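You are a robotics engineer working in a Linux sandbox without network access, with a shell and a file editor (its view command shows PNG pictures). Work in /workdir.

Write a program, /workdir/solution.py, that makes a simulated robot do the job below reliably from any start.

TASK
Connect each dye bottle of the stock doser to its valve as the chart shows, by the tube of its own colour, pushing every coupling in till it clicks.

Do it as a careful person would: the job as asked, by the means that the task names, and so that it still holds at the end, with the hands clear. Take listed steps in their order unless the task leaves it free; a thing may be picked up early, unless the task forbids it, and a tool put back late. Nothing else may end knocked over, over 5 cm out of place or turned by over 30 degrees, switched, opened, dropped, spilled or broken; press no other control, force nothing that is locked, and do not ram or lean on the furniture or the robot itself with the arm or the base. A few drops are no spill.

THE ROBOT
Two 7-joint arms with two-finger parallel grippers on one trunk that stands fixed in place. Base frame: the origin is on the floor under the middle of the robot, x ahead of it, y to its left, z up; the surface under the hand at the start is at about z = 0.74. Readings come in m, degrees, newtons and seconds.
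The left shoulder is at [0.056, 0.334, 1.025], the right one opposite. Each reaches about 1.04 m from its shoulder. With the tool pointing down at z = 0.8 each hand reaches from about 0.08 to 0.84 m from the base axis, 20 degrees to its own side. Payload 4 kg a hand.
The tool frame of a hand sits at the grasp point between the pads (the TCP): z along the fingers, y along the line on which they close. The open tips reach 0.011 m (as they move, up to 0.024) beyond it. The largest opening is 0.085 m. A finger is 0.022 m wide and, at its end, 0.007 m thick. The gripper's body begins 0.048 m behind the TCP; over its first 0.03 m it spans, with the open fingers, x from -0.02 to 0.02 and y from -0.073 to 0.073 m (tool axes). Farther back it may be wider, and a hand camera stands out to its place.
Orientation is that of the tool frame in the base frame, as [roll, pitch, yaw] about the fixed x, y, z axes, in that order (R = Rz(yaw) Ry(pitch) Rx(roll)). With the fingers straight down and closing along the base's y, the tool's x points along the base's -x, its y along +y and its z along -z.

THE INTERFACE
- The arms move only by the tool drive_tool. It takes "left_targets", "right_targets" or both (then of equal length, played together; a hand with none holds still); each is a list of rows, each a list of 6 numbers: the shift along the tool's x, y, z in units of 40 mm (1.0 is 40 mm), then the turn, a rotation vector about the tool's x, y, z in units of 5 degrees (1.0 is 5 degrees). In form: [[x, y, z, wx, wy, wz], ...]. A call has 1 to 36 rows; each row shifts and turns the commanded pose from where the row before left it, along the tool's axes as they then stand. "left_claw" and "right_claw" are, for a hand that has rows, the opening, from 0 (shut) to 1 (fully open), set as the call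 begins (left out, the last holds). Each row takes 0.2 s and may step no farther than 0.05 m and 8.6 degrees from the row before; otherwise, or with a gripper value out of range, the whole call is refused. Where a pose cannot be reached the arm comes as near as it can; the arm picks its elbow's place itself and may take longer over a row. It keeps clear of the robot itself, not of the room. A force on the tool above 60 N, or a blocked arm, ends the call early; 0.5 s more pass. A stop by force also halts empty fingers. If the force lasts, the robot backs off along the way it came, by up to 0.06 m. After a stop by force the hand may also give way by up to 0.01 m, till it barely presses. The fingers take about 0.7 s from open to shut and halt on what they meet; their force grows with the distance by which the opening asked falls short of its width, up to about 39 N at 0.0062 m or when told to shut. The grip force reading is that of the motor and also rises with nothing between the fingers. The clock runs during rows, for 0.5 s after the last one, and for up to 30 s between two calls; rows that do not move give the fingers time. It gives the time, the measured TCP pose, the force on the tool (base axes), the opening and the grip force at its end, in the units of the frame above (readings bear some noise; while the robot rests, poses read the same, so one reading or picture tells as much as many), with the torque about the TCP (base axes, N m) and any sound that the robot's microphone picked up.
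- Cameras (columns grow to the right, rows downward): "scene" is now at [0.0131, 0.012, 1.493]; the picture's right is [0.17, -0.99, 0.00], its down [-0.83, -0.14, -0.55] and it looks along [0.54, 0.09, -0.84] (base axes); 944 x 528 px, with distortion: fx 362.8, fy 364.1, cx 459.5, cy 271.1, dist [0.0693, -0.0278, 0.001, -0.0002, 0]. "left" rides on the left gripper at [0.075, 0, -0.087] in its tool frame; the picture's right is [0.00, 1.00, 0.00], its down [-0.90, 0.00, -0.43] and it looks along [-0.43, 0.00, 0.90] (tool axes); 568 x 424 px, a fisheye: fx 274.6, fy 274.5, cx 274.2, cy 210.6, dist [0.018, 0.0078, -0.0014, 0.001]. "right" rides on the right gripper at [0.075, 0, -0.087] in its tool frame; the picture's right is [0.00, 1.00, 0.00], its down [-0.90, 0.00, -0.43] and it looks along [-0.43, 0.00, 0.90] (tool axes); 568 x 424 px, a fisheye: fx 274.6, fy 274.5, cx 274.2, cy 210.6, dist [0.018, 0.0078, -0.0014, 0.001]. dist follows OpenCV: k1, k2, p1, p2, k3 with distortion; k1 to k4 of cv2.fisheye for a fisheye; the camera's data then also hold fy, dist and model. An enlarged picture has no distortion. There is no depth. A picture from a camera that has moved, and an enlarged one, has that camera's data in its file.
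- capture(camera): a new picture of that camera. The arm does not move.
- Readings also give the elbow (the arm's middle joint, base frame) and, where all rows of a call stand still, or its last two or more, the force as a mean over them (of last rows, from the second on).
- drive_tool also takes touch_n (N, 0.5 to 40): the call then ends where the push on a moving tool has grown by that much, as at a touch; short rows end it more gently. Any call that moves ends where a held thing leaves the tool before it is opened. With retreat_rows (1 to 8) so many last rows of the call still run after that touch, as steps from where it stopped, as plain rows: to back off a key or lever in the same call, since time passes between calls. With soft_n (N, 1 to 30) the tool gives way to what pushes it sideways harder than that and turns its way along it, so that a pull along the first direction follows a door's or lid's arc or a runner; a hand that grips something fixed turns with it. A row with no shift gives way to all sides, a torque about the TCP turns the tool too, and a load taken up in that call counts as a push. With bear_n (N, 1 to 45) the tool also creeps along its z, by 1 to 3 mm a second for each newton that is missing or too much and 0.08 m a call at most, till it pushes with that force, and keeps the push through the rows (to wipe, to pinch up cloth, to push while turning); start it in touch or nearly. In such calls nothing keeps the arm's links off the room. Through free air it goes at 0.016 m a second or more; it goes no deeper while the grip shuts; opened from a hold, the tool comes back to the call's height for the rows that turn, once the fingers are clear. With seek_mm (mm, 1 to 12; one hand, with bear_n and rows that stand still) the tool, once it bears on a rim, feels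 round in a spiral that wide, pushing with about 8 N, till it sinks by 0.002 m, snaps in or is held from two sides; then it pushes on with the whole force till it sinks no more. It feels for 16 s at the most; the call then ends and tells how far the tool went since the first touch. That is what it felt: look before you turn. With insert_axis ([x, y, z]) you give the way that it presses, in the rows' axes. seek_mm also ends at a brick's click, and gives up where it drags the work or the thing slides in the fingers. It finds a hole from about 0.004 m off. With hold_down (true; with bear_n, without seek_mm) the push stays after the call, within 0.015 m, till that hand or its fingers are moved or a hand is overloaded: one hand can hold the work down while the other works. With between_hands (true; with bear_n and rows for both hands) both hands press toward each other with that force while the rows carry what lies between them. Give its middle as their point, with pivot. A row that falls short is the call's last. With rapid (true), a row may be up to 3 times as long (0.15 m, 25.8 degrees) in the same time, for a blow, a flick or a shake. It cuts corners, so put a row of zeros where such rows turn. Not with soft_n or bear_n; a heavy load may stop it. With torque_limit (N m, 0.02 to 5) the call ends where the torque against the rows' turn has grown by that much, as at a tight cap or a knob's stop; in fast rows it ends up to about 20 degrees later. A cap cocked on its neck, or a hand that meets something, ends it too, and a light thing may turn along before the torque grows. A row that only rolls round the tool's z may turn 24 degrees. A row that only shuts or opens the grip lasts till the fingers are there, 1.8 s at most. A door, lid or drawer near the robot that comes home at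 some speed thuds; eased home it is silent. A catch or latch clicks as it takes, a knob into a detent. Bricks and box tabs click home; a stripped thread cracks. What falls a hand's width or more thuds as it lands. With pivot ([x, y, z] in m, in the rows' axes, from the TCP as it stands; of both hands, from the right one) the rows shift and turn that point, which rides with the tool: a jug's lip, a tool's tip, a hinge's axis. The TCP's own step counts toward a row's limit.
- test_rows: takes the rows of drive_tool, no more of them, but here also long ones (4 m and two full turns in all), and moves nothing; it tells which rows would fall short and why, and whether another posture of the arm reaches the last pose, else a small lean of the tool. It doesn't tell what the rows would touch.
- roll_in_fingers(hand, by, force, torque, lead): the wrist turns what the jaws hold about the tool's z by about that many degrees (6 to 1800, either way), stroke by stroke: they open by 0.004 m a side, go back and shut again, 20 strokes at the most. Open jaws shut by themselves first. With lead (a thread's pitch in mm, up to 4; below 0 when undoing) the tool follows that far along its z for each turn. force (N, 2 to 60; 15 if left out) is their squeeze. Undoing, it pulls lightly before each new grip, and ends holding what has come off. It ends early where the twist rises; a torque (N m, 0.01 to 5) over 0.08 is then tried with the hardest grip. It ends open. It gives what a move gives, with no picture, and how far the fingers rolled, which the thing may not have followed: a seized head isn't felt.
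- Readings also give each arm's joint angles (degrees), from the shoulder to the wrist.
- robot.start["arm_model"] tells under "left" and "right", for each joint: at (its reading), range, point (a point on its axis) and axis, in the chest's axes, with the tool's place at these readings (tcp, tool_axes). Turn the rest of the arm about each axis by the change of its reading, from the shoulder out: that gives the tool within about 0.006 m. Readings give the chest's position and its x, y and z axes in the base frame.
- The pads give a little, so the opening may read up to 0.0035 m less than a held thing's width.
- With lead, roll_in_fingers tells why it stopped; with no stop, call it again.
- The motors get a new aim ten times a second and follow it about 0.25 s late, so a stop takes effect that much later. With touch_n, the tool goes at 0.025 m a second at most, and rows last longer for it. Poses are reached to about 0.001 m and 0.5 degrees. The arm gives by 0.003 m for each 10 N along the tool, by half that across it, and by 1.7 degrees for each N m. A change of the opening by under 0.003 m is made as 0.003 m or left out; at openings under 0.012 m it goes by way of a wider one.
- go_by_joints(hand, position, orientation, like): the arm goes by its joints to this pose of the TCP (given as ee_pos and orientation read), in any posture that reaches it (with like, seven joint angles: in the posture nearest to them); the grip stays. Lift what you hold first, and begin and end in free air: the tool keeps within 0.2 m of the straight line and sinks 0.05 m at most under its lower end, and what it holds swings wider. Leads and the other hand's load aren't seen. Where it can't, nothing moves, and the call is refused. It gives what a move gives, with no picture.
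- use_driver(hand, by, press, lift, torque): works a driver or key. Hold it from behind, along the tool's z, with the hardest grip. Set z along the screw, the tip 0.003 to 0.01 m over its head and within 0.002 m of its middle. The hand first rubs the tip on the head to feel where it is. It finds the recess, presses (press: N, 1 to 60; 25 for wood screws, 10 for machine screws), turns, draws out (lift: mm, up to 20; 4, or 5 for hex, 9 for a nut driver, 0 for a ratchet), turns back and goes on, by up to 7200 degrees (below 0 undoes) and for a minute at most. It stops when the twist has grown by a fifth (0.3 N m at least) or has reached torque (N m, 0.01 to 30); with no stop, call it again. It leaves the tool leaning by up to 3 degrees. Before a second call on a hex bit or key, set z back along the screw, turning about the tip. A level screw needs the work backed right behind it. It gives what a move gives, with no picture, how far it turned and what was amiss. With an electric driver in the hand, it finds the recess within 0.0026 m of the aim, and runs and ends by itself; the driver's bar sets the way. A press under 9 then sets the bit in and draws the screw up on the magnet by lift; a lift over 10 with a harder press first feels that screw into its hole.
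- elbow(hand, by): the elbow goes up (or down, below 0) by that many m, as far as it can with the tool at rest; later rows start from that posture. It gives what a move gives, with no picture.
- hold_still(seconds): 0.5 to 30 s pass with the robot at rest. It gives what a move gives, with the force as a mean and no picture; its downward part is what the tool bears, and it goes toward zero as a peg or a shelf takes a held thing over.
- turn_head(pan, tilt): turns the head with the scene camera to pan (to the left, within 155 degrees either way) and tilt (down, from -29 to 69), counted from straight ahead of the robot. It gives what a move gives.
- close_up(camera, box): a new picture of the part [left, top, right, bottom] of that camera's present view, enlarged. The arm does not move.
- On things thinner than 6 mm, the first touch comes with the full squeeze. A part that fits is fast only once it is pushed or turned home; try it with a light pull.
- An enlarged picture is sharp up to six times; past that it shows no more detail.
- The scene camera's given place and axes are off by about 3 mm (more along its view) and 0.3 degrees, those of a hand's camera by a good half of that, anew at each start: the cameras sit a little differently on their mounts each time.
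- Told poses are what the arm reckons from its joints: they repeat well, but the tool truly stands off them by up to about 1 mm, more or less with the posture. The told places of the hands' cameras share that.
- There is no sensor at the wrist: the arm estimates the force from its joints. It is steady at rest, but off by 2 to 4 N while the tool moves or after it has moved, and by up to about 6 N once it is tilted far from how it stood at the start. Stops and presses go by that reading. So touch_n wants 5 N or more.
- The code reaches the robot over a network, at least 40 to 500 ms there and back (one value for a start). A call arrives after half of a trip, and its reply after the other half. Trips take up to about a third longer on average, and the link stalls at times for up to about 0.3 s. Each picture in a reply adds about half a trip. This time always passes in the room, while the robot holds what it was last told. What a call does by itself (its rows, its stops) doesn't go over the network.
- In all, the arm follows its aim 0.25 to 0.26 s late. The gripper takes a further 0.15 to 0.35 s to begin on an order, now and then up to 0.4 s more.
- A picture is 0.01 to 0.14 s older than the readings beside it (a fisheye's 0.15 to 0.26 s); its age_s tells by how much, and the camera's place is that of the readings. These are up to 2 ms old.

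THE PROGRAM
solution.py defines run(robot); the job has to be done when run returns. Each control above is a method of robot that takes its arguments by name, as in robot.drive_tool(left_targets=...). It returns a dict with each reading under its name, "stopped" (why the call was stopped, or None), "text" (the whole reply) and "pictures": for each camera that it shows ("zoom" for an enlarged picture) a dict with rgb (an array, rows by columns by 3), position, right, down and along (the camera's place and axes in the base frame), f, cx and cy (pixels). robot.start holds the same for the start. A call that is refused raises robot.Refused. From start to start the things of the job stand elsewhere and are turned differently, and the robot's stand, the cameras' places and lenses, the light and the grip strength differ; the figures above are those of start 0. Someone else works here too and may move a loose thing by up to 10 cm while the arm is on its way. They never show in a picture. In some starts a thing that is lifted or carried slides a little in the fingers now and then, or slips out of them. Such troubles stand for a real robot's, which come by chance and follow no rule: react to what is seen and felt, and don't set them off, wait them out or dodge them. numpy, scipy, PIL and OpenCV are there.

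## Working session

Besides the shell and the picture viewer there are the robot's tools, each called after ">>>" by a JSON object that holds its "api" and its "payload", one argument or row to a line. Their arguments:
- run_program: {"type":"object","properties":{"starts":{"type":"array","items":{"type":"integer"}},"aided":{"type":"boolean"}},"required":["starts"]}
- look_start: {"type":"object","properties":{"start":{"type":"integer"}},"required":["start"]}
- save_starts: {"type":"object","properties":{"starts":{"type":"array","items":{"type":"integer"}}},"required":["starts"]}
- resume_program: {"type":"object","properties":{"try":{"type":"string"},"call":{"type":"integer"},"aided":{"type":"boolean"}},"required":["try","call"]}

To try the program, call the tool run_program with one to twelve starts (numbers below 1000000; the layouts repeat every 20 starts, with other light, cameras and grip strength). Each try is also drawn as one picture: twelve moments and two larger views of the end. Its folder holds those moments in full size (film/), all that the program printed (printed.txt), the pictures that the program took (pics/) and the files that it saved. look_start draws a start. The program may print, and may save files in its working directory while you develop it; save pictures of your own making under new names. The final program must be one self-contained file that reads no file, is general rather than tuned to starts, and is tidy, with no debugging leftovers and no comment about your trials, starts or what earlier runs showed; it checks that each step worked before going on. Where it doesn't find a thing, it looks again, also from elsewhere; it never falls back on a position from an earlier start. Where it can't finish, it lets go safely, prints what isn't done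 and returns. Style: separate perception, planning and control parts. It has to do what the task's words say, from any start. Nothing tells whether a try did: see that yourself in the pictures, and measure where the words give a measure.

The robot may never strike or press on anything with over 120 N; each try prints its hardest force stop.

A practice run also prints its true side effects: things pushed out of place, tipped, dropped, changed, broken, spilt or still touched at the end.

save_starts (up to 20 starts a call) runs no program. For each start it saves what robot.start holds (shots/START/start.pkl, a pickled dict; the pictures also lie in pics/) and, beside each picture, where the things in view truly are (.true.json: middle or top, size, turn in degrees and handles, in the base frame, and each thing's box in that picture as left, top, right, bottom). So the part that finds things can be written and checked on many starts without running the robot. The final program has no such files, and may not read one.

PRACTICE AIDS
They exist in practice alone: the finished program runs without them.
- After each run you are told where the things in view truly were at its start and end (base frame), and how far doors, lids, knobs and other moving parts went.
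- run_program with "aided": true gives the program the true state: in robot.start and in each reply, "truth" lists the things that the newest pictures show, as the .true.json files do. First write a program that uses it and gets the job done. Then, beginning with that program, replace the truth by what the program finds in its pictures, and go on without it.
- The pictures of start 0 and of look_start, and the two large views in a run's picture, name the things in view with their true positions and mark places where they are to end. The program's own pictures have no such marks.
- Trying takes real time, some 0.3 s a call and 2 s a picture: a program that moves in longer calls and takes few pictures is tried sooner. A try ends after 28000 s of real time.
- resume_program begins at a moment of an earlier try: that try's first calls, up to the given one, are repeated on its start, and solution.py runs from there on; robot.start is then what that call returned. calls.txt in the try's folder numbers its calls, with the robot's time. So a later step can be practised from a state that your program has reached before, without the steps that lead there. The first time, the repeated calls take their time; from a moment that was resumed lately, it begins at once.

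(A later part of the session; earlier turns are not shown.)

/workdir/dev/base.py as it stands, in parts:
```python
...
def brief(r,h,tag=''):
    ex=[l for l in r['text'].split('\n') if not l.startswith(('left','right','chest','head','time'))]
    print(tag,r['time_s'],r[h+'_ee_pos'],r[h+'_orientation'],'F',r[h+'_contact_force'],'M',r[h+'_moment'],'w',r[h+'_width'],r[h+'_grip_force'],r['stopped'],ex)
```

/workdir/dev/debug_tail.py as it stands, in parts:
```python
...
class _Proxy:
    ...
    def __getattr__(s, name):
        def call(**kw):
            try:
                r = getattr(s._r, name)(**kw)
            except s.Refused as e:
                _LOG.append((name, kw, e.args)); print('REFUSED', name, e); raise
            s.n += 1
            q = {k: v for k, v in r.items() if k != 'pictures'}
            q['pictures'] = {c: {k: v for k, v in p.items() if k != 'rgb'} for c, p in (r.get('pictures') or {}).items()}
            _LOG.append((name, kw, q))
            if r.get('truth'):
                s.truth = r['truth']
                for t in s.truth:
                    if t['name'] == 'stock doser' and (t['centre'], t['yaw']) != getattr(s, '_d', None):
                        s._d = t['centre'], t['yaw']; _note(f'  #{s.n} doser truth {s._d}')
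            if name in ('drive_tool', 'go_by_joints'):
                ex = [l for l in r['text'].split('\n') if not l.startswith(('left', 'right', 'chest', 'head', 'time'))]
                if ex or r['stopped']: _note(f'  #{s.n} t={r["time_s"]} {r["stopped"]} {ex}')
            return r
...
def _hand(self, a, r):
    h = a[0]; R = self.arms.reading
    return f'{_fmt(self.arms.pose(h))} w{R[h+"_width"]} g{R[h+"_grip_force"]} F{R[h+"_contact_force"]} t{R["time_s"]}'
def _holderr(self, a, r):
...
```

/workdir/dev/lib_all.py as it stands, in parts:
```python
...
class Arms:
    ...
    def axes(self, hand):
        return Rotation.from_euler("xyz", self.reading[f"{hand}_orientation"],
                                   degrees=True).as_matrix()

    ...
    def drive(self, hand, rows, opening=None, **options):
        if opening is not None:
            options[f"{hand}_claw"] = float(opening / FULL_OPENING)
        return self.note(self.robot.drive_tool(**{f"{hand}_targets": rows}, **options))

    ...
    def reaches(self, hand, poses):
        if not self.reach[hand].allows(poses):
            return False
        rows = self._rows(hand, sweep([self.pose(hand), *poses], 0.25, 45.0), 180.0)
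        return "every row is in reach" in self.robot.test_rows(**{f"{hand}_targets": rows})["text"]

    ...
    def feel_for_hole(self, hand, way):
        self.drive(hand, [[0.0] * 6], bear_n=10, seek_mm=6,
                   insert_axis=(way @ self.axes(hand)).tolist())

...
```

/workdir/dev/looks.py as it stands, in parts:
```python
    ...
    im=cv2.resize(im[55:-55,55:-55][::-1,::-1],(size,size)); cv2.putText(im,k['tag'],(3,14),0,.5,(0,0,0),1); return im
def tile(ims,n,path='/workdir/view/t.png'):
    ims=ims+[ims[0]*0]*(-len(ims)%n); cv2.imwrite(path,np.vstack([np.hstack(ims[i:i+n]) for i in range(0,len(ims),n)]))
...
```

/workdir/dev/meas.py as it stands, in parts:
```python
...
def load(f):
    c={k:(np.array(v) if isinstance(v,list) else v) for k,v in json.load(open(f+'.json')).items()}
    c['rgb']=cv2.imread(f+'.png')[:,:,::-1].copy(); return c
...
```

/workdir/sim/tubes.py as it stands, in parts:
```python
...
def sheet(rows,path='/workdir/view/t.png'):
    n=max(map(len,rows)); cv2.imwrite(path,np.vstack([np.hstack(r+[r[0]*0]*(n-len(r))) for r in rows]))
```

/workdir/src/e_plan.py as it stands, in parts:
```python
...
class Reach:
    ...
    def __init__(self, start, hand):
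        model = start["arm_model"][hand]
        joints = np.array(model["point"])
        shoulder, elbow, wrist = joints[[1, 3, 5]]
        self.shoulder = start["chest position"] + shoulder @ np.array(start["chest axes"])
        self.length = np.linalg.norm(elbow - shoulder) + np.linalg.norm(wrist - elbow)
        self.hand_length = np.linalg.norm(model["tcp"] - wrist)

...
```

View /workdir/runs/017_start0/film.png

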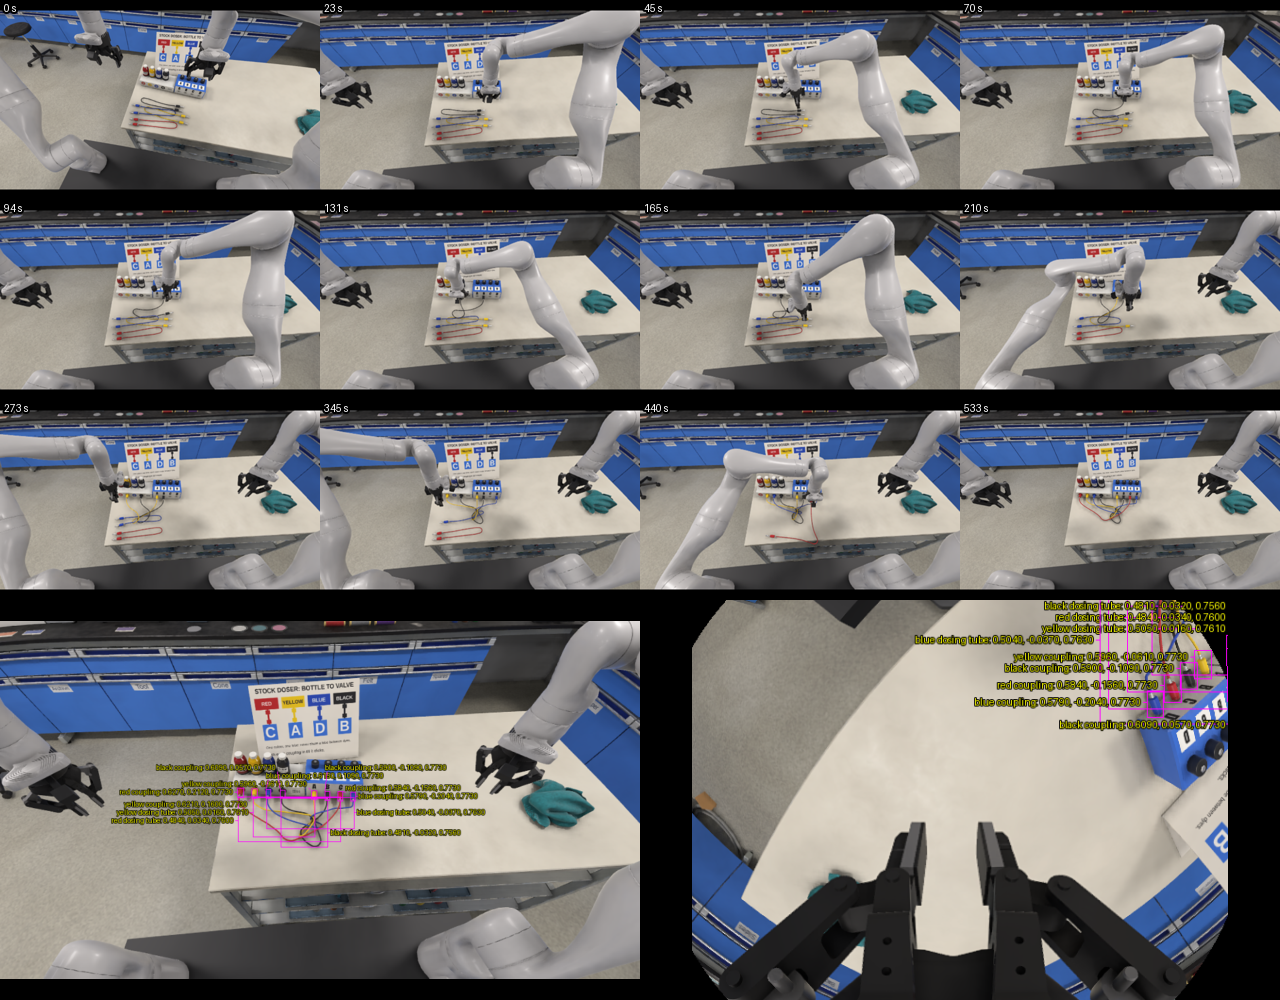

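>>> {"api": "run_program", "payload": {
  "starts": [1,3,4,5,7,10,11,13,15,17,18,19],
  "aided": true
}}

```text
start 1: the program ran to its end; ended at 747 s after 515 calls; force stops 0; side effects: none; picture: runs/018_start1/film.png
truly, at the start (base frame, m): red dosing tube middle [0.294, 0.117, 0.746]; red coupling middle [0.265, 0.274, 0.748], turned -128.0 degrees; red coupling middle [0.3, 0.276, 0.748], turned -134.0 degrees; yellow dosing tube middle [0.281, 0.122, 0.743]; yellow coupling middle [0.371, 0.009, 0.748], turned 13.0 degrees; yellow coupling middle [0.327, -0.043, 0.748], turned -141.0 degrees; blue dosing tube middle [0.528, 0.113, 0.743]; blue coupling middle [0.467, 0.26, 0.748], turned -175.0 degrees; blue coupling middle [0.5, 0.269, 0.748], turned -173.0 degrees; black dosing tube middle [0.411, 0.093, 0.743]; black coupling middle [0.413, -0.066, 0.748], turned -42.0 degrees; black coupling middle [0.38, -0.063, 0.748], turned 176.0 degrees; stock doser middle [0.62, 0.011, 0.812], turned -84.0 degrees
truly, at the end (base frame, m): red dosing tube middle [0.494, 0.041, 0.754]; red coupling middle [0.563, 0.296, 0.752], turned 151.0 degrees; red coupling middle [0.597, -0.158, 0.773], turned 99.0 degrees; yellow dosing tube middle [0.498, -0.004, 0.76]; yellow coupling middle [0.583, -0.063, 0.773], turned 98.0 degrees; yellow coupling middle [0.546, 0.157, 0.773], turned -50.0 degrees; blue dosing tube middle [0.524, -0.034, 0.76]; blue coupling middle [0.607, -0.204, 0.773], turned 99.0 degrees; blue coupling middle [0.555, 0.106, 0.773], turned 98.0 degrees; black dosing tube middle [0.478, -0.024, 0.756]; black coupling middle [0.591, -0.11, 0.773], turned 65.0 degrees; black coupling middle [0.563, 0.054, 0.773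], turned 90.0 degrees
Not done: the red tube at its bottle, the red tube at its valve.

start 3: the program ran to its end; ended at 1173 s after 707 calls; force stops 1, the hardest at 60 N; side effects: sd unit was pushed out of place; picture: runs/018_start3/film.png
truly, at the start (base frame, m): red dosing tube middle [0.433, 0.063, 0.743]; red coupling middle [0.416, 0.221, 0.748], turned 67.0 degrees; red coupling middle [0.45, 0.221, 0.748], turned 60.0 degrees; yellow dosing tube middle [0.525, 0.064, 0.745]; yellow coupling middle [0.5, -0.09, 0.748], turned 163.0 degrees; yellow coupling middle [0.47, -0.088, 0.748], turned 130.0 degrees; blue dosing tube middle [0.513, 0.072, 0.745]; blue coupling middle [0.493, 0.226, 0.748], turned 2.0 degrees; blue coupling middle [0.512, 0.231, 0.748], turned -7.0 degrees; black dosing tube middle [0.562, 0.085, 0.744]; black coupling middle [0.585, -0.072, 0.748], turned -107.0 degrees; black coupling middle [0.554, -0.074, 0.748], turned 126.0 degrees; stock doser middle [0.753, -0.055, 0.812], turned -95.0 degrees
truly, at the end (base frame, m): red dosing tube middle [0.375, -0.72, 0.65]; red coupling middle [0.348, -0.718, 0.395], turned -75.0 degrees; red coupling middle [0.55, -0.656, 0.773], turned -51.0 degrees; yellow dosing tube middle [0.335, -0.611, 0.759]; yellow coupling middle [0.399, -0.579, 0.748], turned 143.0 degrees; yellow coupling middle [0.347, -0.41, 0.773], turned -46.0 degrees; blue dosing tube middle [0.421, -0.672, 0.698]; blue coupling middle [0.579, -0.694, 0.773], turned -50.0 degrees; blue coupling middle [0.376, -0.654, 0.558], turned 68.0 degrees; black dosing tube middle [0.375, -0.631, 0.734]; black coupling middle [0.519, -0.62, 0.773], turned 127.0 degrees; black coupling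 middle [0.414, -0.491, 0.773], turned 126.0 degrees; stock doser middle [0.497, -0.492, 0.812], turned -51.0 degrees
Not done: the red tube at its bottle, the blue tube at its bottle.

start 4: the program ran to its end; ended at 912 s after 544 calls; force stops 0; side effects: none; picture: runs/018_start4/film.png
truly, at the start (base frame, m): red dosing tube middle [0.315, 0.026, 0.743]; red coupling middle [0.302, 0.184, 0.748], turned 75.0 degrees; red coupling middle [0.326, 0.183, 0.748], turned 133.0 degrees; yellow dosing tube middle [0.366, 0.054, 0.743]; yellow coupling middle [0.394, -0.102, 0.748], turned -19.0 degrees; yellow coupling middle [0.36, -0.104, 0.748], turned -105.0 degrees; blue dosing tube middle [0.442, 0.069, 0.75]; blue coupling middle [0.416, 0.224, 0.748], turned -168.0 degrees; blue coupling middle [0.468, 0.225, 0.749], turned 175.0 degrees; black dosing tube middle [0.436, 0.068, 0.744]; black coupling middle [0.488, -0.085, 0.749], turned -35.0 degrees; black coupling middle [0.446, -0.088, 0.748], turned 176.0 degrees; stock doser middle [0.651, -0.047, 0.812], turned -75.0 degrees
truly, at the end (base frame, m): red dosing tube middle [0.482, -0.064, 0.77]; red coupling middle [0.547, 0.144, 0.773], turned 105.0 degrees; red coupling middle [0.633, -0.216, 0.773], turned 108.0 degrees; yellow dosing tube middle [0.481, -0.068, 0.758]; yellow coupling middle [0.61, -0.123, 0.773], turned -60.0 degrees; yellow coupling middle [0.56, 0.094, 0.773], turned 102.0 degrees; blue dosing tube middle [0.501, -0.123, 0.768]; blue coupling middle [0.572, 0.043, 0.773], turned 104.0 degrees; blue coupling middle [0.644, -0.263, 0.773], turned 92.0 degrees; black dosing tube middle [0.478, -0.096, 0.754]; black coupling middle [0.622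, -0.169, 0.773], turned -17.0 degrees; black coupling middle [0.584, -0.007, 0.773], turned -75.0 degrees
All four tubes are connected.

start 5: the program ran to its end; ended at 676 s after 394 calls; force stops 0; side effects: none; picture: runs/018_start5/film.png
truly, at the start (base frame, m): red dosing tube middle [0.272, 0.039, 0.743]; red coupling middle [0.249, 0.196, 0.748], turned 79.0 degrees; red coupling middle [0.283, 0.198, 0.748], turned 73.0 degrees; yellow dosing tube middle [0.346, 0.097, 0.743]; yellow coupling middle [0.355, -0.061, 0.748], turned 109.0 degrees; yellow coupling middle [0.321, -0.06, 0.748], turned -100.0 degrees; blue dosing tube middle [0.373, 0.113, 0.743]; blue coupling middle [0.356, 0.271, 0.748], turned -122.0 degrees; blue coupling middle [0.39, 0.271, 0.748], turned 65.0 degrees; black dosing tube middle [0.404, 0.105, 0.743]; black coupling middle [0.427, -0.052, 0.748], turned -56.0 degrees; black coupling middle [0.393, -0.053, 0.748], turned 26.0 degrees; stock doser middle [0.564, 0.069, 0.812], turned -92.0 degrees
truly, at the end (base frame, m): red dosing tube middle [0.383, 0.09, 0.755]; red coupling middle [0.509, 0.282, 0.773], turned -99.0 degrees; red coupling middle [0.496, -0.089, 0.773], turned -84.0 degrees; yellow dosing tube middle [0.401, 0.068, 0.763]; yellow coupling middle [0.498, 0.007, 0.773], turned -88.0 degrees; yellow coupling middle [0.507, 0.229, 0.773], turned 54.0 degrees; blue dosing tube middle [0.407, 0.02, 0.765]; blue coupling middle [0.505, 0.177, 0.773], turned 88.0 degrees; blue coupling middle [0.494, -0.137, 0.773], turned 86.0 degrees; black dosing tube middle [0.389, 0.035, 0.759]; black coupling middle [0.497, -0.041, 0.773], turned -81.0 degrees; black coupling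 middle [0.504, 0.125, 0.773], turned 88.0 degrees
All four tubes are connected.

start 7: the program ran to its end; ended at 618 s after 413 calls; force stops 0; side effects: none; picture: runs/018_start7/film.png
truly, at the start (base frame, m): red dosing tube middle [0.251, -0.048, 0.745]; red coupling middle [0.253, 0.11, 0.748], turned 10.0 degrees; red coupling middle [0.277, 0.108, 0.748], turned -39.0 degrees; yellow dosing tube middle [0.341, -0.062, 0.745]; yellow coupling middle [0.351, -0.22, 0.748], turned 62.0 degrees; yellow coupling middle [0.319, -0.219, 0.748], turned 61.0 degrees; blue dosing tube middle [0.373, -0.036, 0.744]; blue coupling middle [0.357, 0.121, 0.748], turned -127.0 degrees; blue coupling middle [0.39, 0.122, 0.748], turned 111.0 degrees; black dosing tube middle [0.328, -0.088, 0.748]; black coupling middle [0.436, -0.206, 0.748], turned 44.0 degrees; black coupling middle [0.406, -0.224, 0.748], turned 37.0 degrees; stock doser middle [0.578, -0.123, 0.812], turned -96.0 degrees
truly, at the end (base frame, m): red dosing tube middle [0.423, -0.086, 0.765]; red coupling middle [0.54, 0.093, 0.773], turned -96.0 degrees; red coupling middle [0.499, -0.275, 0.773], turned -97.0 degrees; yellow dosing tube middle [0.43, -0.049, 0.76]; yellow coupling middle [0.535, 0.041, 0.773], turned -95.0 degrees; yellow coupling middle [0.509, -0.18, 0.773], turned -95.0 degrees; blue dosing tube middle [0.426, -0.123, 0.769]; blue coupling middle [0.529, -0.01, 0.773], turned -97.0 degrees; blue coupling middle [0.493, -0.323, 0.773], turned 81.0 degrees; black dosing tube middle [0.424, -0.113, 0.763]; black coupling middle [0.504, -0.228, 0.773], turned 82.0 degrees; black coupling middle [0.523, -0.062, 0.773], turned 83.0 degrees
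All four tubes are connected.

start 10: the program ran to its end; ended at 628 s after 426 calls; force stops 0; side effects: none; picture: runs/018_start10/film.png
truly, at the start (base frame, m): red dosing tube middle [0.276, -0.033, 0.743]; red coupling middle [0.258, 0.123, 0.748], turned -2.0 degrees; red coupling middle [0.276, 0.125, 0.748], turned 9.0 degrees; yellow dosing tube middle [0.263, -0.046, 0.743]; yellow coupling middle [0.306, -0.199, 0.748], turned -9.0 degrees; yellow coupling middle [0.272, -0.205, 0.748], turned -93.0 degrees; blue dosing tube middle [0.404, -0.036, 0.75]; blue coupling middle [0.373, 0.118, 0.748], turned -164.0 degrees; blue coupling middle [0.413, 0.121, 0.75], turned -177.0 degrees; black dosing tube middle [0.362, -0.043, 0.745]; black coupling middle [0.489, -0.142, 0.748], turned 154.0 degrees; black coupling middle [0.433, -0.188, 0.748], turned 174.0 degrees; stock doser middle [0.62, -0.121, 0.812], turned -98.0 degrees
truly, at the end (base frame, m): red dosing tube middle [0.477, -0.097, 0.775]; red coupling middle [0.562, -0.28, 0.773], turned -95.0 degrees; red coupling middle [0.588, 0.09, 0.773], turned -94.0 degrees; yellow dosing tube middle [0.49, -0.11, 0.767]; yellow coupling middle [0.568, -0.184, 0.773], turned -68.0 degrees; yellow coupling middle [0.584, 0.038, 0.773], turned 87.0 degrees; blue dosing tube middle [0.458, -0.157, 0.775]; blue coupling middle [0.58, -0.014, 0.773], turned 86.0 degrees; blue coupling middle [0.546, -0.326, 0.773], turned -95.0 degrees; black dosing tube middle [0.444, -0.157, 0.776]; black coupling middle [0.565, -0.232, 0.773], turned 78.0 degrees; black coupling middle [0.577, -0.065, 0.773], turned 14.0 degrees
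Not done: the blue tube at its valve.

start 11: the program ran to its end; ended at 559 s after 389 calls; force stops 0; side effects: none; picture: runs/018_start11/film.png
truly, at the start (base frame, m): red dosing tube middle [0.272, 0.079, 0.743]; red coupling middle [0.253, 0.242, 0.749], turned 86.0 degrees; red coupling middle [0.286, 0.229, 0.748], turned -177.0 degrees; yellow dosing tube middle [0.304, 0.084, 0.745]; yellow coupling middle [0.357, -0.066, 0.749], turned -64.0 degrees; yellow coupling middle [0.334, -0.07, 0.748], turned 111.0 degrees; blue dosing tube middle [0.373, 0.113, 0.743]; blue coupling middle [0.356, 0.271, 0.748], turned 128.0 degrees; blue coupling middle [0.39, 0.271, 0.748], turned 64.0 degrees; black dosing tube middle [0.418, 0.131, 0.743]; black coupling middle [0.435, -0.027, 0.748], turned -33.0 degrees; black coupling middle [0.401, -0.027, 0.748], turned -137.0 degrees; stock doser middle [0.622, 0.025, 0.812], turned -92.0 degrees
truly, at the end (base frame, m): red dosing tube middle [0.445, 0.056, 0.76]; red coupling middle [0.567, 0.237, 0.773], turned 87.0 degrees; red coupling middle [0.553, -0.133, 0.773], turned 88.0 degrees; yellow dosing tube middle [0.469, 0.018, 0.761]; yellow coupling middle [0.557, -0.038, 0.773], turned 81.0 degrees; yellow coupling middle [0.565, 0.185, 0.773], turned 88.0 degrees; blue dosing tube middle [0.484, -0.023, 0.77]; blue coupling middle [0.563, 0.133, 0.773], turned 89.0 degrees; blue coupling middle [0.551, -0.182, 0.773], turned 86.0 degrees; black dosing tube middle [0.446, -0.009, 0.763]; black coupling middle [0.555, -0.086, 0.773], turned 69.0 degrees; black coupling middle [0.561, 0.081, 0.773], turned -52.0 degrees
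All four tubes are connected.

start 13: the program ran to its end; ended at 634 s after 370 calls; force stops 0; side effects: none; picture: runs/018_start13/film.png
truly, at the start (base frame, m): red dosing tube middle [0.332, -0.029, 0.743]; red coupling middle [0.31, 0.127, 0.748], turned 55.0 degrees; red coupling middle [0.341, 0.129, 0.748], turned 11.0 degrees; yellow dosing tube middle [0.363, -0.041, 0.745]; yellow coupling middle [0.374, -0.201, 0.748], turned -176.0 degrees; yellow coupling middle [0.338, -0.195, 0.748], turned 179.0 degrees; blue dosing tube middle [0.424, -0.038, 0.743]; blue coupling middle [0.404, 0.119, 0.748], turned 135.0 degrees; blue coupling middle [0.44, 0.121, 0.748], turned 113.0 degrees; black dosing tube middle [0.519, -0.059, 0.743]; black coupling middle [0.488, -0.214, 0.748], turned -65.0 degrees; black coupling middle [0.456, -0.204, 0.748], turned -143.0 degrees; stock doser middle [0.637, -0.087, 0.812], turned -101.0 degrees
truly, at the end (base frame, m): red dosing tube middle [0.464, -0.033, 0.757]; red coupling middle [0.614, 0.13, 0.773], turned -91.0 degrees; red coupling middle [0.547, -0.235, 0.773], turned -101.0 degrees; yellow dosing tube middle [0.476, -0.059, 0.768]; yellow coupling middle [0.563, -0.14, 0.773], turned -89.0 degrees; yellow coupling middle [0.604, 0.079, 0.773], turned -95.0 degrees; blue dosing tube middle [0.473, -0.107, 0.761]; blue coupling middle [0.595, 0.028, 0.773], turned 79.0 degrees; blue coupling middle [0.538, -0.282, 0.773], turned 78.0 degrees; black dosing tube middle [0.455, -0.103, 0.767]; black coupling middle [0.555, -0.187, 0.773], turned -99.0 degrees; black coupling middle [0.585, -0.023, 0.773], turned 76.0 degrees
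All four tubes are connected.

start 15: the program ran to its end; ended at 1051 s after 689 calls; force stops 0; side effects: sd unit was pushed out of place; picture: runs/018_start15/film.png
truly, at the start (base frame, m): red dosing tube middle [0.378, -0.05, 0.743]; red coupling middle [0.365, 0.12, 0.748], turned -146.0 degrees; red coupling middle [0.441, 0.089, 0.748], turned 159.0 degrees; yellow dosing tube middle [0.387, -0.057, 0.746]; yellow coupling middle [0.446, -0.206, 0.748], turned 178.0 degrees; yellow coupling middle [0.405, -0.214, 0.748], turned 168.0 degrees; blue dosing tube middle [0.551, -0.032, 0.745]; blue coupling middle [0.618, 0.102, 0.748], turned -125.0 degrees; blue coupling middle [0.591, 0.125, 0.749], turned 24.0 degrees; black dosing tube middle [0.518, -0.019, 0.743]; black coupling middle [0.535, -0.177, 0.748], turned -65.0 degrees; black coupling middle [0.501, -0.177, 0.748], turned -132.0 degrees; stock doser middle [0.719, -0.099, 0.812], turned -86.0 degrees
truly, at the end (base frame, m): red dosing tube middle [0.422, -0.421, 0.774]; red coupling middle [0.379, -0.238, 0.75], turned 23.0 degrees; red coupling middle [0.591, -0.429, 0.773], turned 139.0 degrees; yellow dosing tube middle [0.387, -0.396, 0.767]; yellow coupling middle [0.522, -0.363, 0.773], turned 8.0 degrees; yellow coupling middle [0.361, -0.208, 0.773], turned 132.0 degrees; blue dosing tube middle [0.453, -0.448, 0.791]; blue coupling middle [0.479, -0.46, 0.759], turned 58.0 degrees; blue coupling middle [0.625, -0.463, 0.773], turned 136.0 degrees; black dosing tube middle [0.411, -0.439, 0.762]; black coupling middle [0.556, -0.397, 0.773], turned -40.0 degrees; black coupling middle [0.436, -0.28, 0.773], turned 126.0 degrees; stock doser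 middle [0.519, -0.272, 0.812], turned -44.0 degrees
Not done: the red tube at its bottle, the blue tube at its bottle.

start 17: the program ran to its end; ended at 612 s after 380 calls; force stops 0; side effects: none; picture: runs/018_start17/film.png
truly, at the start (base frame, m): red dosing tube middle [0.382, 0.012, 0.743]; red coupling middle [0.368, 0.168, 0.748], turned 18.0 degrees; red coupling middle [0.4, 0.171, 0.748], turned 86.0 degrees; yellow dosing tube middle [0.296, -0.055, 0.727]; yellow coupling middle [0.439, 0.008, 0.748], turned -129.0 degrees; yellow coupling middle [0.454, -0.063, 0.752], turned -109.0 degrees; blue dosing tube middle [0.474, 0.013, 0.743]; blue coupling middle [0.456, 0.171, 0.749], turned 76.0 degrees; blue coupling middle [0.49, 0.171, 0.748], turned 62.0 degrees; black dosing tube middle [0.534, 0.005, 0.743]; black coupling middle [0.538, -0.154, 0.748], turned -56.0 degrees; black coupling middle [0.504, -0.151, 0.748], turned -126.0 degrees; stock doser middle [0.697, -0.092, 0.812], turned -88.0 degrees
truly, at the end (base frame, m): red dosing tube middle [0.563, -0.064, 0.777]; red coupling middle [0.647, 0.178, 0.748], turned 153.0 degrees; red coupling middle [0.641, -0.254, 0.773], turned 93.0 degrees; yellow dosing tube middle [0.489, -0.059, 0.755]; yellow coupling middle [0.633, 0.064, 0.773], turned -79.0 degrees; yellow coupling middle [0.639, -0.159, 0.773], turned 88.0 degrees; blue dosing tube middle [0.513, -0.144, 0.755]; blue coupling middle [0.633, 0.012, 0.773], turned 87.0 degrees; blue coupling middle [0.643, -0.303, 0.773], turned 90.0 degrees; black dosing tube middle [0.499, -0.127, 0.754]; black coupling middle [0.64, -0.207, 0.773], turned -44.0 degrees; black coupling middle [0.635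, -0.04, 0.773], turned 85.0 degrees
Not done: the red tube at its bottle.

start 18: the program ran to its end; ended at 578 s after 396 calls; force stops 0; side effects: none; picture: runs/018_start18/film.png
truly, at the start (base frame, m): red dosing tube middle [0.359, -0.116, 0.743]; red coupling middle [0.348, 0.043, 0.748], turned 71.0 degrees; red coupling middle [0.382, 0.041, 0.748], turned 64.0 degrees; yellow dosing tube middle [0.473, -0.06, 0.746]; yellow coupling middle [0.443, -0.215, 0.748], turned 24.0 degrees; yellow coupling middle [0.411, -0.206, 0.748], turned 10.0 degrees; blue dosing tube middle [0.471, -0.038, 0.744]; blue coupling middle [0.445, 0.108, 0.748], turned 2.0 degrees; blue coupling middle [0.481, 0.128, 0.748], turned -114.0 degrees; black dosing tube middle [0.57, -0.041, 0.745]; black coupling middle [0.574, -0.2, 0.75], turned 106.0 degrees; black coupling middle [0.53, -0.191, 0.749], turned -6.0 degrees; stock doser middle [0.71, -0.127, 0.812], turned -75.0 degrees
truly, at the end (base frame, m): red dosing tube middle [0.528, -0.148, 0.756]; red coupling middle [0.596, 0.061, 0.773], turned -78.0 degrees; red coupling middle [0.689, -0.299, 0.773], turned 99.0 degrees; yellow dosing tube middle [0.556, -0.128, 0.762]; yellow coupling middle [0.665, -0.206, 0.773], turned 102.0 degrees; yellow coupling middle [0.609, 0.01, 0.773], turned 95.0 degrees; blue dosing tube middle [0.589, -0.189, 0.778]; blue coupling middle [0.622, -0.04, 0.773], turned 106.0 degrees; blue coupling middle [0.7, -0.345, 0.773], turned 101.0 degrees; black dosing tube middle [0.584, -0.133, 0.76]; black coupling middle [0.676, -0.252, 0.773], turned -89.0 degrees; black coupling middle [0.635, -0.091, 0.773], turned -80.0 degrees
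All four tubes are connected.

start 19: the program ran to its end; ended at 693 s after 459 calls; force stops 0; side effects: none; picture: runs/018_start19/film.png
truly, at the start (base frame, m): red dosing tube middle [0.419, -0.006, 0.745]; red coupling middle [0.431, 0.151, 0.748], turned -94.0 degrees; red coupling middle [0.452, 0.149, 0.748], turned -111.0 degrees; yellow dosing tube middle [0.438, -0.008, 0.744]; yellow coupling middle [0.481, -0.16, 0.748], turned -165.0 degrees; yellow coupling middle [0.464, -0.164, 0.748], turned 51.0 degrees; blue dosing tube middle [0.526, 0.015, 0.744]; blue coupling middle [0.506, 0.171, 0.748], turned 98.0 degrees; blue coupling middle [0.541, 0.175, 0.748], turned -123.0 degrees; black dosing tube middle [0.564, -0.002, 0.744]; black coupling middle [0.586, -0.163, 0.749], turned -50.0 degrees; black coupling middle [0.56, -0.156, 0.748], turned 129.0 degrees; stock doser middle [0.752, -0.039, 0.812], turned -94.0 degrees
truly, at the end (base frame, m): red dosing tube middle [0.599, -0.019, 0.763]; red coupling middle [0.706, 0.174, 0.773], turned 85.0 degrees; red coupling middle [0.678, -0.196, 0.773], turned 88.0 degrees; yellow dosing tube middle [0.595, -0.028, 0.767]; yellow coupling middle [0.685, -0.1, 0.773], turned -90.0 degrees; yellow coupling middle [0.702, 0.122, 0.773], turned 83.0 degrees; blue dosing tube middle [0.583, -0.046, 0.77]; blue coupling middle [0.698, 0.071, 0.773], turned 86.0 degrees; blue coupling middle [0.674, -0.243, 0.773], turned 85.0 degrees; black dosing tube middle [0.57, -0.047, 0.759]; black coupling middle [0.681, -0.147, 0.773], turned -73.0 degrees; black coupling middle [0.694, 0.019, 0.773], turned -84.0 degrees
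All four tubes are connected.
```

```bash
cd /workdir; python dev/brief.py '018_*' | sed -E 's/DOSER\(\[0\.([0-9]+),(-?)0\.([0-9]+),0.81[0-9]\],(-?[0-9]+)\.0\)/D(\1,\2\3,\4)/g' | cut -c1-1300
```

```text
== 018_start1 t=742 | 1#16 blaV r D(62,011,-83) p17 | 2#58 blaB r D(62,011,-84) p17 | 3#99 yelV r D(621,011,-84) p18 D(62,011,-84) | 4#140 yelB l D(621,011,-84) D(62,011,-84) D(621,011,-84) p15 | 5#180 bluV l pin1.5 !left arm was stopped: stopped in !left arm was stopped: stopped in !left arm was stopped: stopped in | 6#204 bluV l body1.2 p18 | 7#251 bluB l pin1.5 !left arm was stopped: stopped in !left arm was stopped: stopped in laid | 8#276 bluB l !left arm was stopped: stopped in !left arm was stopped: stopped in laid | 9#299 drawblu l tube2.1 !left arm was stopped: stopped in !left arm was stopped: stopped in laid | 10#323 bluB l D(622,012,-84) p15 | 11#367 redV r pin1.9 laid | 12#391 redV r body1.2 D(624,011,-84) D(625,011,-83) D(627,011,-83) D(628,011,-82) D(629,011,-82) p21 REGRIP D(63,011,-82) D(631,011,-82) D(632,011,-81) p22 REGRIP D(633,011,-81) D(634,011,-81) D(635,011,-81) p26 REGRIP p27 REGRIP | 13#490 redB l !red slid in fingers !red slid in laid THUD | 14#515 redB NONE
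    Not done: the red tube at its bottle, the red tube at its valve.
== 018_start3 t=1162 | 1#17 blaV r body1.3 p20 | 2#57 blaB r p18 | 3#99 yelV r pin2.4 laid | 4#122 yelV r p19 | 5#166 yelB l p18 | 6#209 bluV l(via) laid | 7#231 bluV l(via) body2.5 laid | 8#255 bluV l(via) body1.0 laid | 9#278 bluV r p19 | 10#321 bluB r !there is no room for at blue tub | 11#336 bluB r !there is no room for at blue tub | 12#351 bluB r !there is no room for at blue tub | 13#366 redV l(via) laid | 14#388 redV r p16 <s15: 6+1> | 15#438 bluB r !there is no room for at blue tub <s16: 6+1> | 16#461 bluB r !there is no room for at blue tub <s17: 6+1> | 17#484 findred r tube2.1 laid <s18: 6+1> | 18#514 bluB r pin10. !landed on something beside blue !landed on something beside blue <s19: 6+1> | 19#541 findred r tube2.1 laid <s20: 6+1> | 20#571 bluB r body10. !right arm was stopped: stopped i !right arm was stopped: stopped i !right arm was stopped: stopped i <s21: 6+1> | 21#604 findred r tube2.1 laid <s22: 6+1> | 22#634 bluB r pin6.6 !landed on something beside blue !landed on something beside blue DOSER([0.527,-0.283,0.83],-70.0) D(421,-377,-60) DOSER([0.413,-0.39,0.81],-56.0) DOSER([0.397,-0.418,0.809],-47.0) | 23#653 redB r(via) DOSER([0.395,-0.419,0.809],-47.0) !right arm was stopped: stopped i | 24#659 redB l DOSER([0.394,-0.419,0.809],-46.0) DOSER([0.421,-0.453,0.8
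    Not done: the red tube at its bottle, the blue tube at its bottle.
== 018_start4 t=907 | 1#17 blaV r p20 | 2#57 blaB r pin2.0 laid | 3#79 blaB r p25 | 4#119 yelV r SEEK p22 | 5#155 yelB r p19 | 6#196 bluV r p19 | 7#239 bluB l !did not shut cleanly on blue tub !did not shut cleanly on blue tub | 8#258 bluB r tube2.4 laid | 9#281 bluB r pin2.0 laid | 10#304 bluB l SEEK p29 REGRIP D(652,-047,-75) D(654,-046,-76) D(656,-046,-76) p26 REGRIP p13 REGRIP p11 | 11#389 redV r pin2.1 laid | 12#414 redV r SEEK p19 | 13#453 redB l !there is no room for at red tube | 14#467 redB l !there is no room for at red tube | 15#483 drawred l tube2.1 laid | 16#505 redB l SEEK D(657,-045,-76) D(658,-045,-77) p20
    All four tubes are connected.
== 018_start5 t=672 | 1#16 blaV r p17 | 2#56 blaB l body1.1 p21 | 3#98 yelV r p20 | 4#138 yelB l p19 | 5#178 bluV l p17 | 6#221 bluB l D(565,069,-92) p21 | 7#264 redV l pin2.0 laid | 8#286 redV l p15 | 9#329 redB l !left hand did not reach its goal !left hand did not reach its goal laid THUD | 10#354 redB l p19
    All four tubes are connected.
== 018_start7 t=613 | 1#16 blaV r p22 | 2#56 blaB r D(579,-123,-96) p21 | 3#97 yelV r pin2.0 !did not shut cleanly on yellow t !did not shut cleanly on yellow t | 4#116 yelV r pin1.8 laid | 5#138 yelV r p24 | 6#180 yelB r p20 | 7#225 bluV r p19 | 8#267 bluB l pin2.1 laid | 9#289 bluB l D(58,-123,-97) p23 | 10#332 redV r p19 | 11#373 redB l p17
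    All four tubes are connected.
== 018_start10 t=623 | 1#16 blaV r SEEK p26 | 2#53 blaB r SEEK p28 REGRIP p18 REGRIP p10 | 3#119 yelV r p19 | 4#159 yelB l D(621,-121,-98) p21 | 5#200 bluV r body1.3 D(622,-121,-98) D(623,-122,-97) D(624,-122,-97) D(626,-122,-97) D(626,-123,-96) D(627,-123,-96) D(628,-123,-96) D(63,-123,-96) p20 REGRIP D(63,-123,-95) D(631,-123,-95) D(632,-124,-95) p20 REGRIP D(633,-124,-95) D(634,-124,-94) p21 REGRIP D(635,-124,-94) p22 REGRIP <s6: 5+2> | 6#306 bluB l p19 | 7#346 redV r SEEK D(636,-124,-94) p18 | 8#387 redB l p19
    Not done: the blue tube at its valve.
== 018_start11 t=555 | 1#16 blaV r p20 | 2#56 blaB r p18 | 3#97 yelV r pin1.9 laid | 4#120 yelV r p23 | 5#162 yelB l p18 | 6#202 bluV l p19 | 7#246 bluB l p16 | 8#287 redV r tube2.3 laid THUD | 9#309 redV r p18 | 10#349 redB l p14
    All four tubes are connected.
== 018_start13 t=628 | 1#16 blaV r body1.4 p16 | 2#56 blaB r p17 | 3#96 yelV r p17 | 4#136 yelB r p22 | 5#180 bluV l(via) laid | 6#202 bluV r D(637,-088,-101) D(638,-088,-101) D(638,-088,-100) p22 | 7#245 bluB l p20 | 8#288 redV r body1.4 p17 | 9#330 redB l p18
    All four tubes are connected.
== 018_start15 t=1046 | 1#16 blaV r p27 REGRIP p17 | 2#71 blaB r p18 | 3#112 yelV r p20 | 4#151 yelB r p22 | 5#192 bluV l(via) !there is no room for at blue tub | 6#206 bluV l(via) pin1.9 laid | 7#229 bluV r pin1.8 laid | 8#251 bluV l(via) !there is no room for at blue tub | 9#265 bluV r body1.0 !blue slid in fingers !blue slid in laid | 10#290 drawblu NONE | 10#290 bluV NONE | 10#291 bluV r pin1.9 laid | 11#313 drawblu NONE | 11#313 bluV NONE | 11#314 bluV r p18 | 12#352 bluB NONE | 12#353 drawblu NONE | 12#356 redV l(via) D(72,-099,-86) !there is no room for at red tube | 13#369 bluB NONE | 13#370 drawblu NONE | 13#371 redV r p21 | 14#410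 bluB NONE | 14#411 drawblu r !there is no room for at blue tub | 15#424 bluB NONE | 15#425 redB l !there is no room for at red tube | 16#438 bluB NONE | 16#439 redB l tube3.2 laid | 17#460 bluB NONE | 17#461 drawblu r tube4.3 laid D(526,-264,-44) D(527,-264,-44) | 18#483 bluB r D(519,-272,-44) !blue is not where it was seen | 19#497 bluB r !right arm was stopped: stopped i !right arm was stopped: stopped i !right arm was stopped: stopped i | 20#520 bluB r !right arm was stopped: stopped i !right arm was stopped: stopped i !right arm was stopped: stopped i | 21#543 bluB r !right arm was stopped: stopped i !right arm was stopped: stopped i !righ
    Not done: the red tube at its bottle, the blue tube at its bottle.
== 018_start17 t=607 | 1#16 blaV r p23 | 2#55 blaB r p23 | 3#93 yelV r SEEK p18 | 4#129 yelB l tube2.2 laid | 5#151 yelB l SEEK D(698,-092,-88) p22 | 6#189 bluV l(via) laid | 7#211 bluV r body2.2 D(699,-092,-88) p18 | 8#251 bluB l SEEK D(7,-092,-88) p27 | 9#293 redV r D(701,-092,-88) p19 | 10#333 redB l pin1.5 laid | 11#355 redB l !red slid in fingers !red slid in laid THUD | 12#380 redB NONE
    Not done: the red tube at its bottle.
== 018_start18 t=573 | 1#16 blaV r p20 | 2#57 blaB r p16 | 3#98 yelV r p20 | 4#139 yelB r p18 | 5#180 bluV r p23 | 6#224 bluB l pin2.3 laid | 7#247 bluB r pin1.7 laid | 8#272 bluB r p25 | 9#316 redV r p15 | 10#355 redB l p17
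    All four tubes are connected.
== 018_start19 t=688 | 1#17 blaV r pin1.9 laid | 2#39 blaV r body1.0 p17 | 3#78 blaB r p21 | 4#120 yelV r pin2.1 laid | 5#142 yelV r p19 | 6#181 yelB r(via) laid | 7#204 yelB l D(753,-04,-94) p27 | 8#248 bluV l(via) pin1.5 laid | 9#270 bluV r p18 | 10#310 bluB l p21 | 11#351 redV r tube2.7 laid | 12#375 redV r p16 | 13#417 redB l p18
    All four tubes are connected.
```

```bash
cd /workdir && cat > dev/calls.py <<'E'
# usage: calls.py RUN FROM TO ; the calls in brief
import sys,pickle,numpy as np
LOG=[x for x in pickle.load(open(f'/workdir/runs/{sys.argv[1]}/log.pkl','rb'))[1] if isinstance(x[2],dict)]
for i in range(int(sys.argv[2]),int(sys.argv[3])+1):
    n,kw,q=LOG[i-1]
    if n=='test_rows': print(i,n[:4],q['text'][:110].replace('\n',' ')); continue
    if n not in('drive_tool','go_by_joints'): continue
    h='left' if 'left_targets' in kw or kw.get('hand')=='left' else 'right'
    o={k.split('_')[-1]:(round(v,2) if isinstance(v,float) else v) for k,v in kw.items() if 'targets' not in k and k not in('pivot','like','insert_axis','position','orientation','hand')}
    print(i,n[:2],h[0],len(kw.get(h+'_targets',[])),o or '',q[h+'_ee_pos'],[round(v) for v in q[h+'_orientation']],[round(v) for v in q[h+'_contact_force']],q[h+'_width'],' '.join(l[:70] for l in q['text'].split('\n') if not l.startswith(('left','right','chest','head','time'))))
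E
python dev/calls.py 018_start3 640 652; python dev/calls.py 018_start15 470 482; python dev/sheet.py 018_start15 survey 3 620 '[4,11,13,15,16,17]'.replace 2>/dev/null; cat > dev/sheet.py <<'E'
# usage: sheet.py COLS WIDTH RUN:KIND:i,j,k ... ; KIND: survey | hover | hand ; 1-based indices (surveys as in brief.py)
import sys, glob, json, subprocess, cv2, numpy as np
cols,w=map(int,sys.argv[1:3]); ims=[]
for a in sys.argv[3:]:
    run,kind,idx=a.split(':'); fs=[]
    for f in sorted(glob.glob(f'/workdir/runs/{run.replace(".","_start")}/pics/*.png')):
        c=json.load(open(f[:-4]+'.json')); z=c['position'][2]
        k='survey' if z>1.3 and 'zoom' in f else 'full' if z>1.3 else 'hand' if 'zoom' in f else 'hover'
        if '000_' not in f and kind==k: fs.append(f)
    off=1 if kind=='survey' and not 'r' in idx else 0; idx=idx.replace('r','')
    for i in eval('['+idx+']'):
        im=cv2.imread(fs[i-1+off] if i>0 else fs[i])
        if kind=='survey': im=im[:,:int(im.shape[1]*.86)]
        h=int(w*.68); s=min(w/im.shape[1],h/im.shape[0]); im=cv2.resize(im,None,fx=s,fy=s,interpolation=cv2.INTER_AREA); c=np.zeros((h,w,3),np.uint8); c[:im.shape[0],:im.shape[1]]=im[:h,:w]
        cv2.putText(c,f'{run}:{i}',(4,16),0,.55,(255,0,255),2); ims.append(c)
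ims+=[ims[0]*0]*(-len(ims)%cols); cv2.imwrite('/workdir/view/t.png',np.vstack([np.hstack(ims[i:i+cols]) for i in range(0,len(ims),cols)]))
E
python dev/sheet.py 4 480 018.15:survey:5,7,10,12,14,17 018.3:survey:6,9,10,14,15,22
```

```text
642 dr r 3  [0.5824, -0.1176, 0.8642] [180, 0, -13] [0, -1, 1] 0.0305 
645 test every row is in reach
646 dr r 4 {'claw': 0.15} [0.5352, -0.1666, 0.8056] [180, 0, -12] [0, 0, 1] 0.0123 
647 dr r 1  [0.5365, -0.1663, 0.7865] [-180, 0, -12] [-1, -1, 0] 0.0123 
648 dr r 7 {'n': 7} [0.5369, -0.1659, 0.7762] [-180, 0, -12] [-1, -2, 4] 0.0129 stopped in row 7 (right hand): the force on the tool changed by as muc
649 dr r 2 {'claw': 0.27} [0.5361, -0.1667, 0.7757] [-180, 0, -12] [1, -1, 2] 0.0224 
650 dr r 24  [0.425, -0.4146, 0.9908] [-180, -1, 103] [4, 8, -21] 0.0213 
651 dr r 5  [0.3941, -0.474, 1.0172] [180, -1, 135] [-4, 11, -19] 0.0227 heard: pop
472 test every row is in reach
473 dr r 4 {'claw': 0.14} [0.5886, -0.0949, 0.8045] [180, 0, -123] [0, -1, 1] 0.0122 
474 dr r 1  [0.5879, -0.0944, 0.7851] [180, 0, -123] [0, -2, 0] 0.0122 
475 dr r 7 {'n': 7} [0.5892, -0.0944, 0.7652] [180, 0, -123] [-1, -1, 1] 0.0122 
476 dr r 2 {'claw': 0.0} [0.5892, -0.0944, 0.7653] [180, 0, -123] [-1, -1, 1] 0.0036 
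477 test every row is in reach
478 dr r 10 {'n': 14} [0.4669, -0.0839, 0.779] [-180, 0, -123] [-1, -2, 2] 0.0036 
479 dr r 4 {'n': 7} [0.4666, -0.0845, 0.7671] [180, 0, -123] [0, -2, 2] 0.0036 
480 dr r 2 {'claw': 0.16} [0.4668, -0.0841, 0.7673] [180, 0, -123] [0, -2, 1] 0.0137 
481 dr r 22  [0.4014, -0.4746, 1.0102] [179, 0, 135] [9, 11, -23] 0.013 
```

View /workdir/view/t.png

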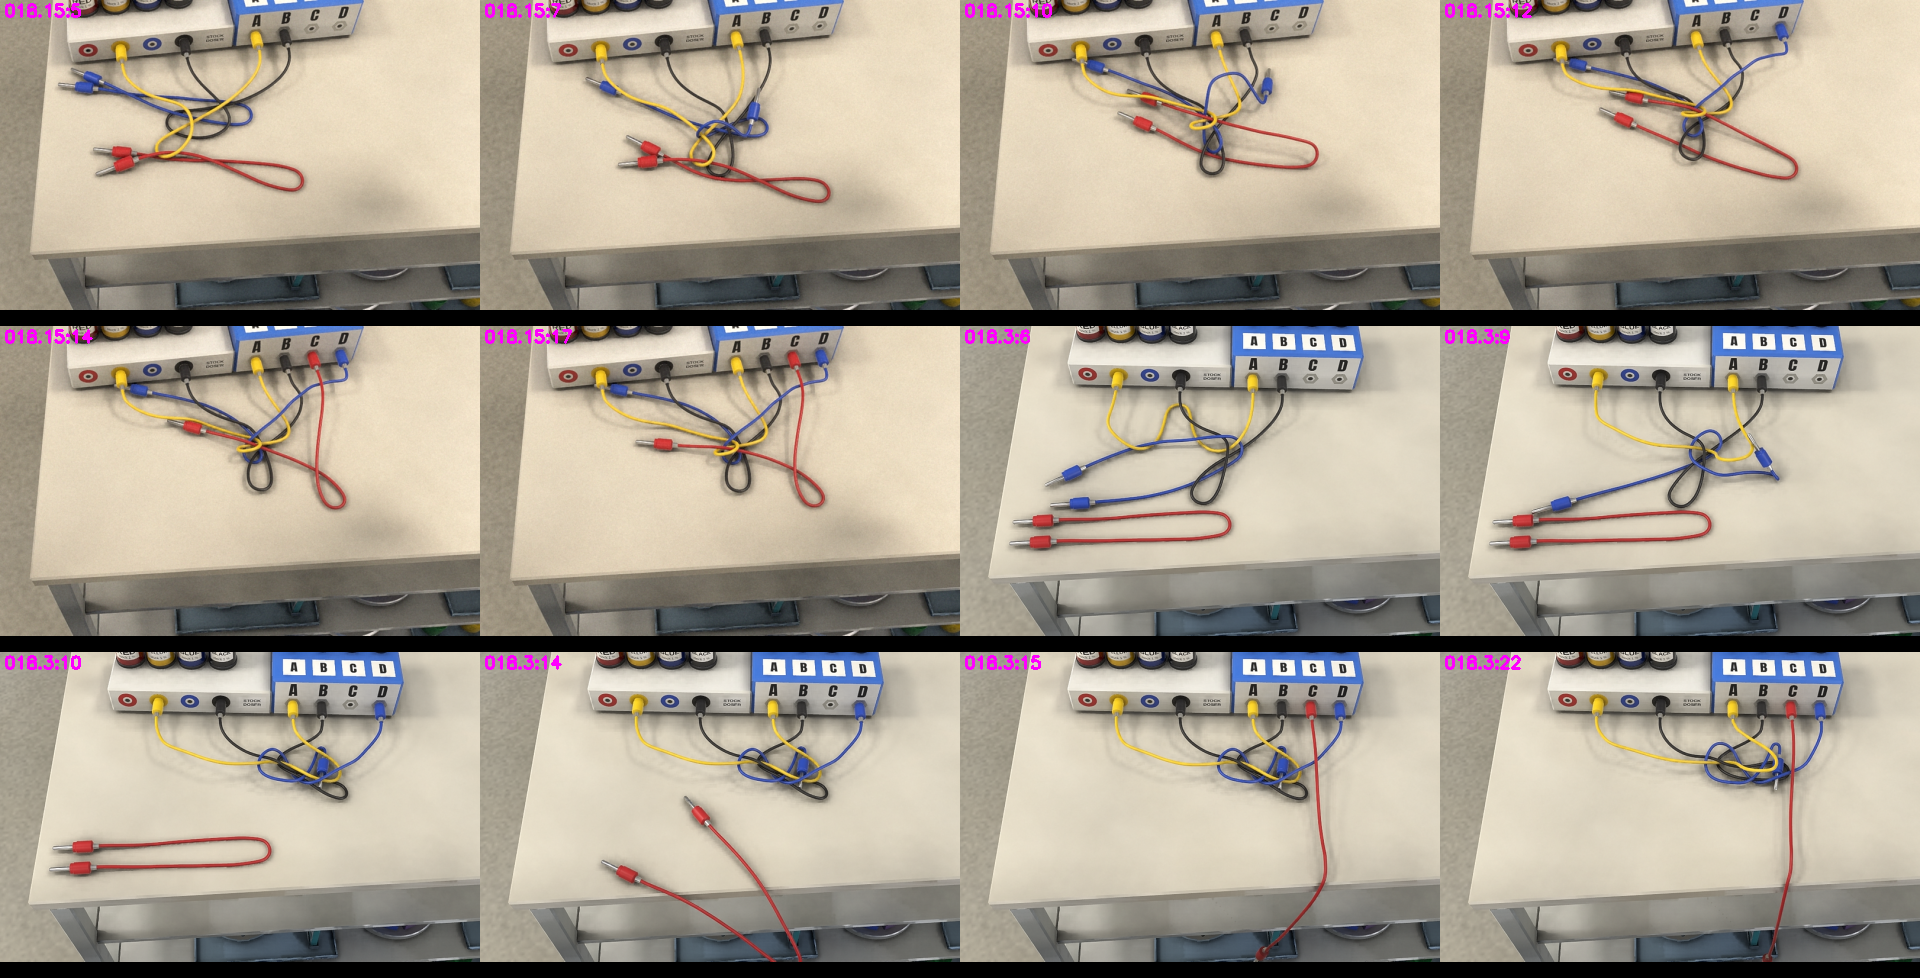

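```bash
cd /workdir && python dev/sheet.py 5 384 018.1:survey:5,7,11,13,14 018.17:survey:3,6,9,11,12 018.4:survey:3,5,7,11,13 018.7:survey:2,3,7,8,11 018.13:survey:2,3,5,7,9; cat sim/strat.py | head -70
```

```text
from tubes import *; import time,sys,pickle
from multiprocessing import Pool
C=dict(k='black',y='yellow',b='blue',r='red')
LAY=[s for s in range(20) if s!=16]
def play(a):
    name,s,seed=a; S=Sim(layout(s),seed=seed); out=''; S.draw(f'{s}')
    for w in name.split():
        c=C[w[0]]; E=S.ends(c); e=E[0] if w[1]=='f' else E[-1]
        st=S.state(e); out+=st
        z=float(w[3:])/100 if w[3:] else 0.077
        S.plug(e,(BOT if w[2]=='B' else VAL)[c],z=z); S.draw(w+' '+st)
    return out,S.fmax,S.frames
def run(name,lays=LAY,seed=0,show=None):
    t=time.time(); R=Pool(2).map(play,[(name,s,seed) for s in lays],1)
    allc=''.join(r[0] for r in R)
    print(name,'|',' '.join(r[0]+('!' if r[1]>8 else '') for r in R),'|',{k:allc.count(k) for k in 'cBDE'},f'{time.time()-t:.0f}s',flush=True)
    pickle.dump(R,open('/tmp/'+name.replace(' ','_')+'.pkl','wb'))
    return R
if __name__=='__main__':
    for n in sys.argv[1:]: run(n)
```

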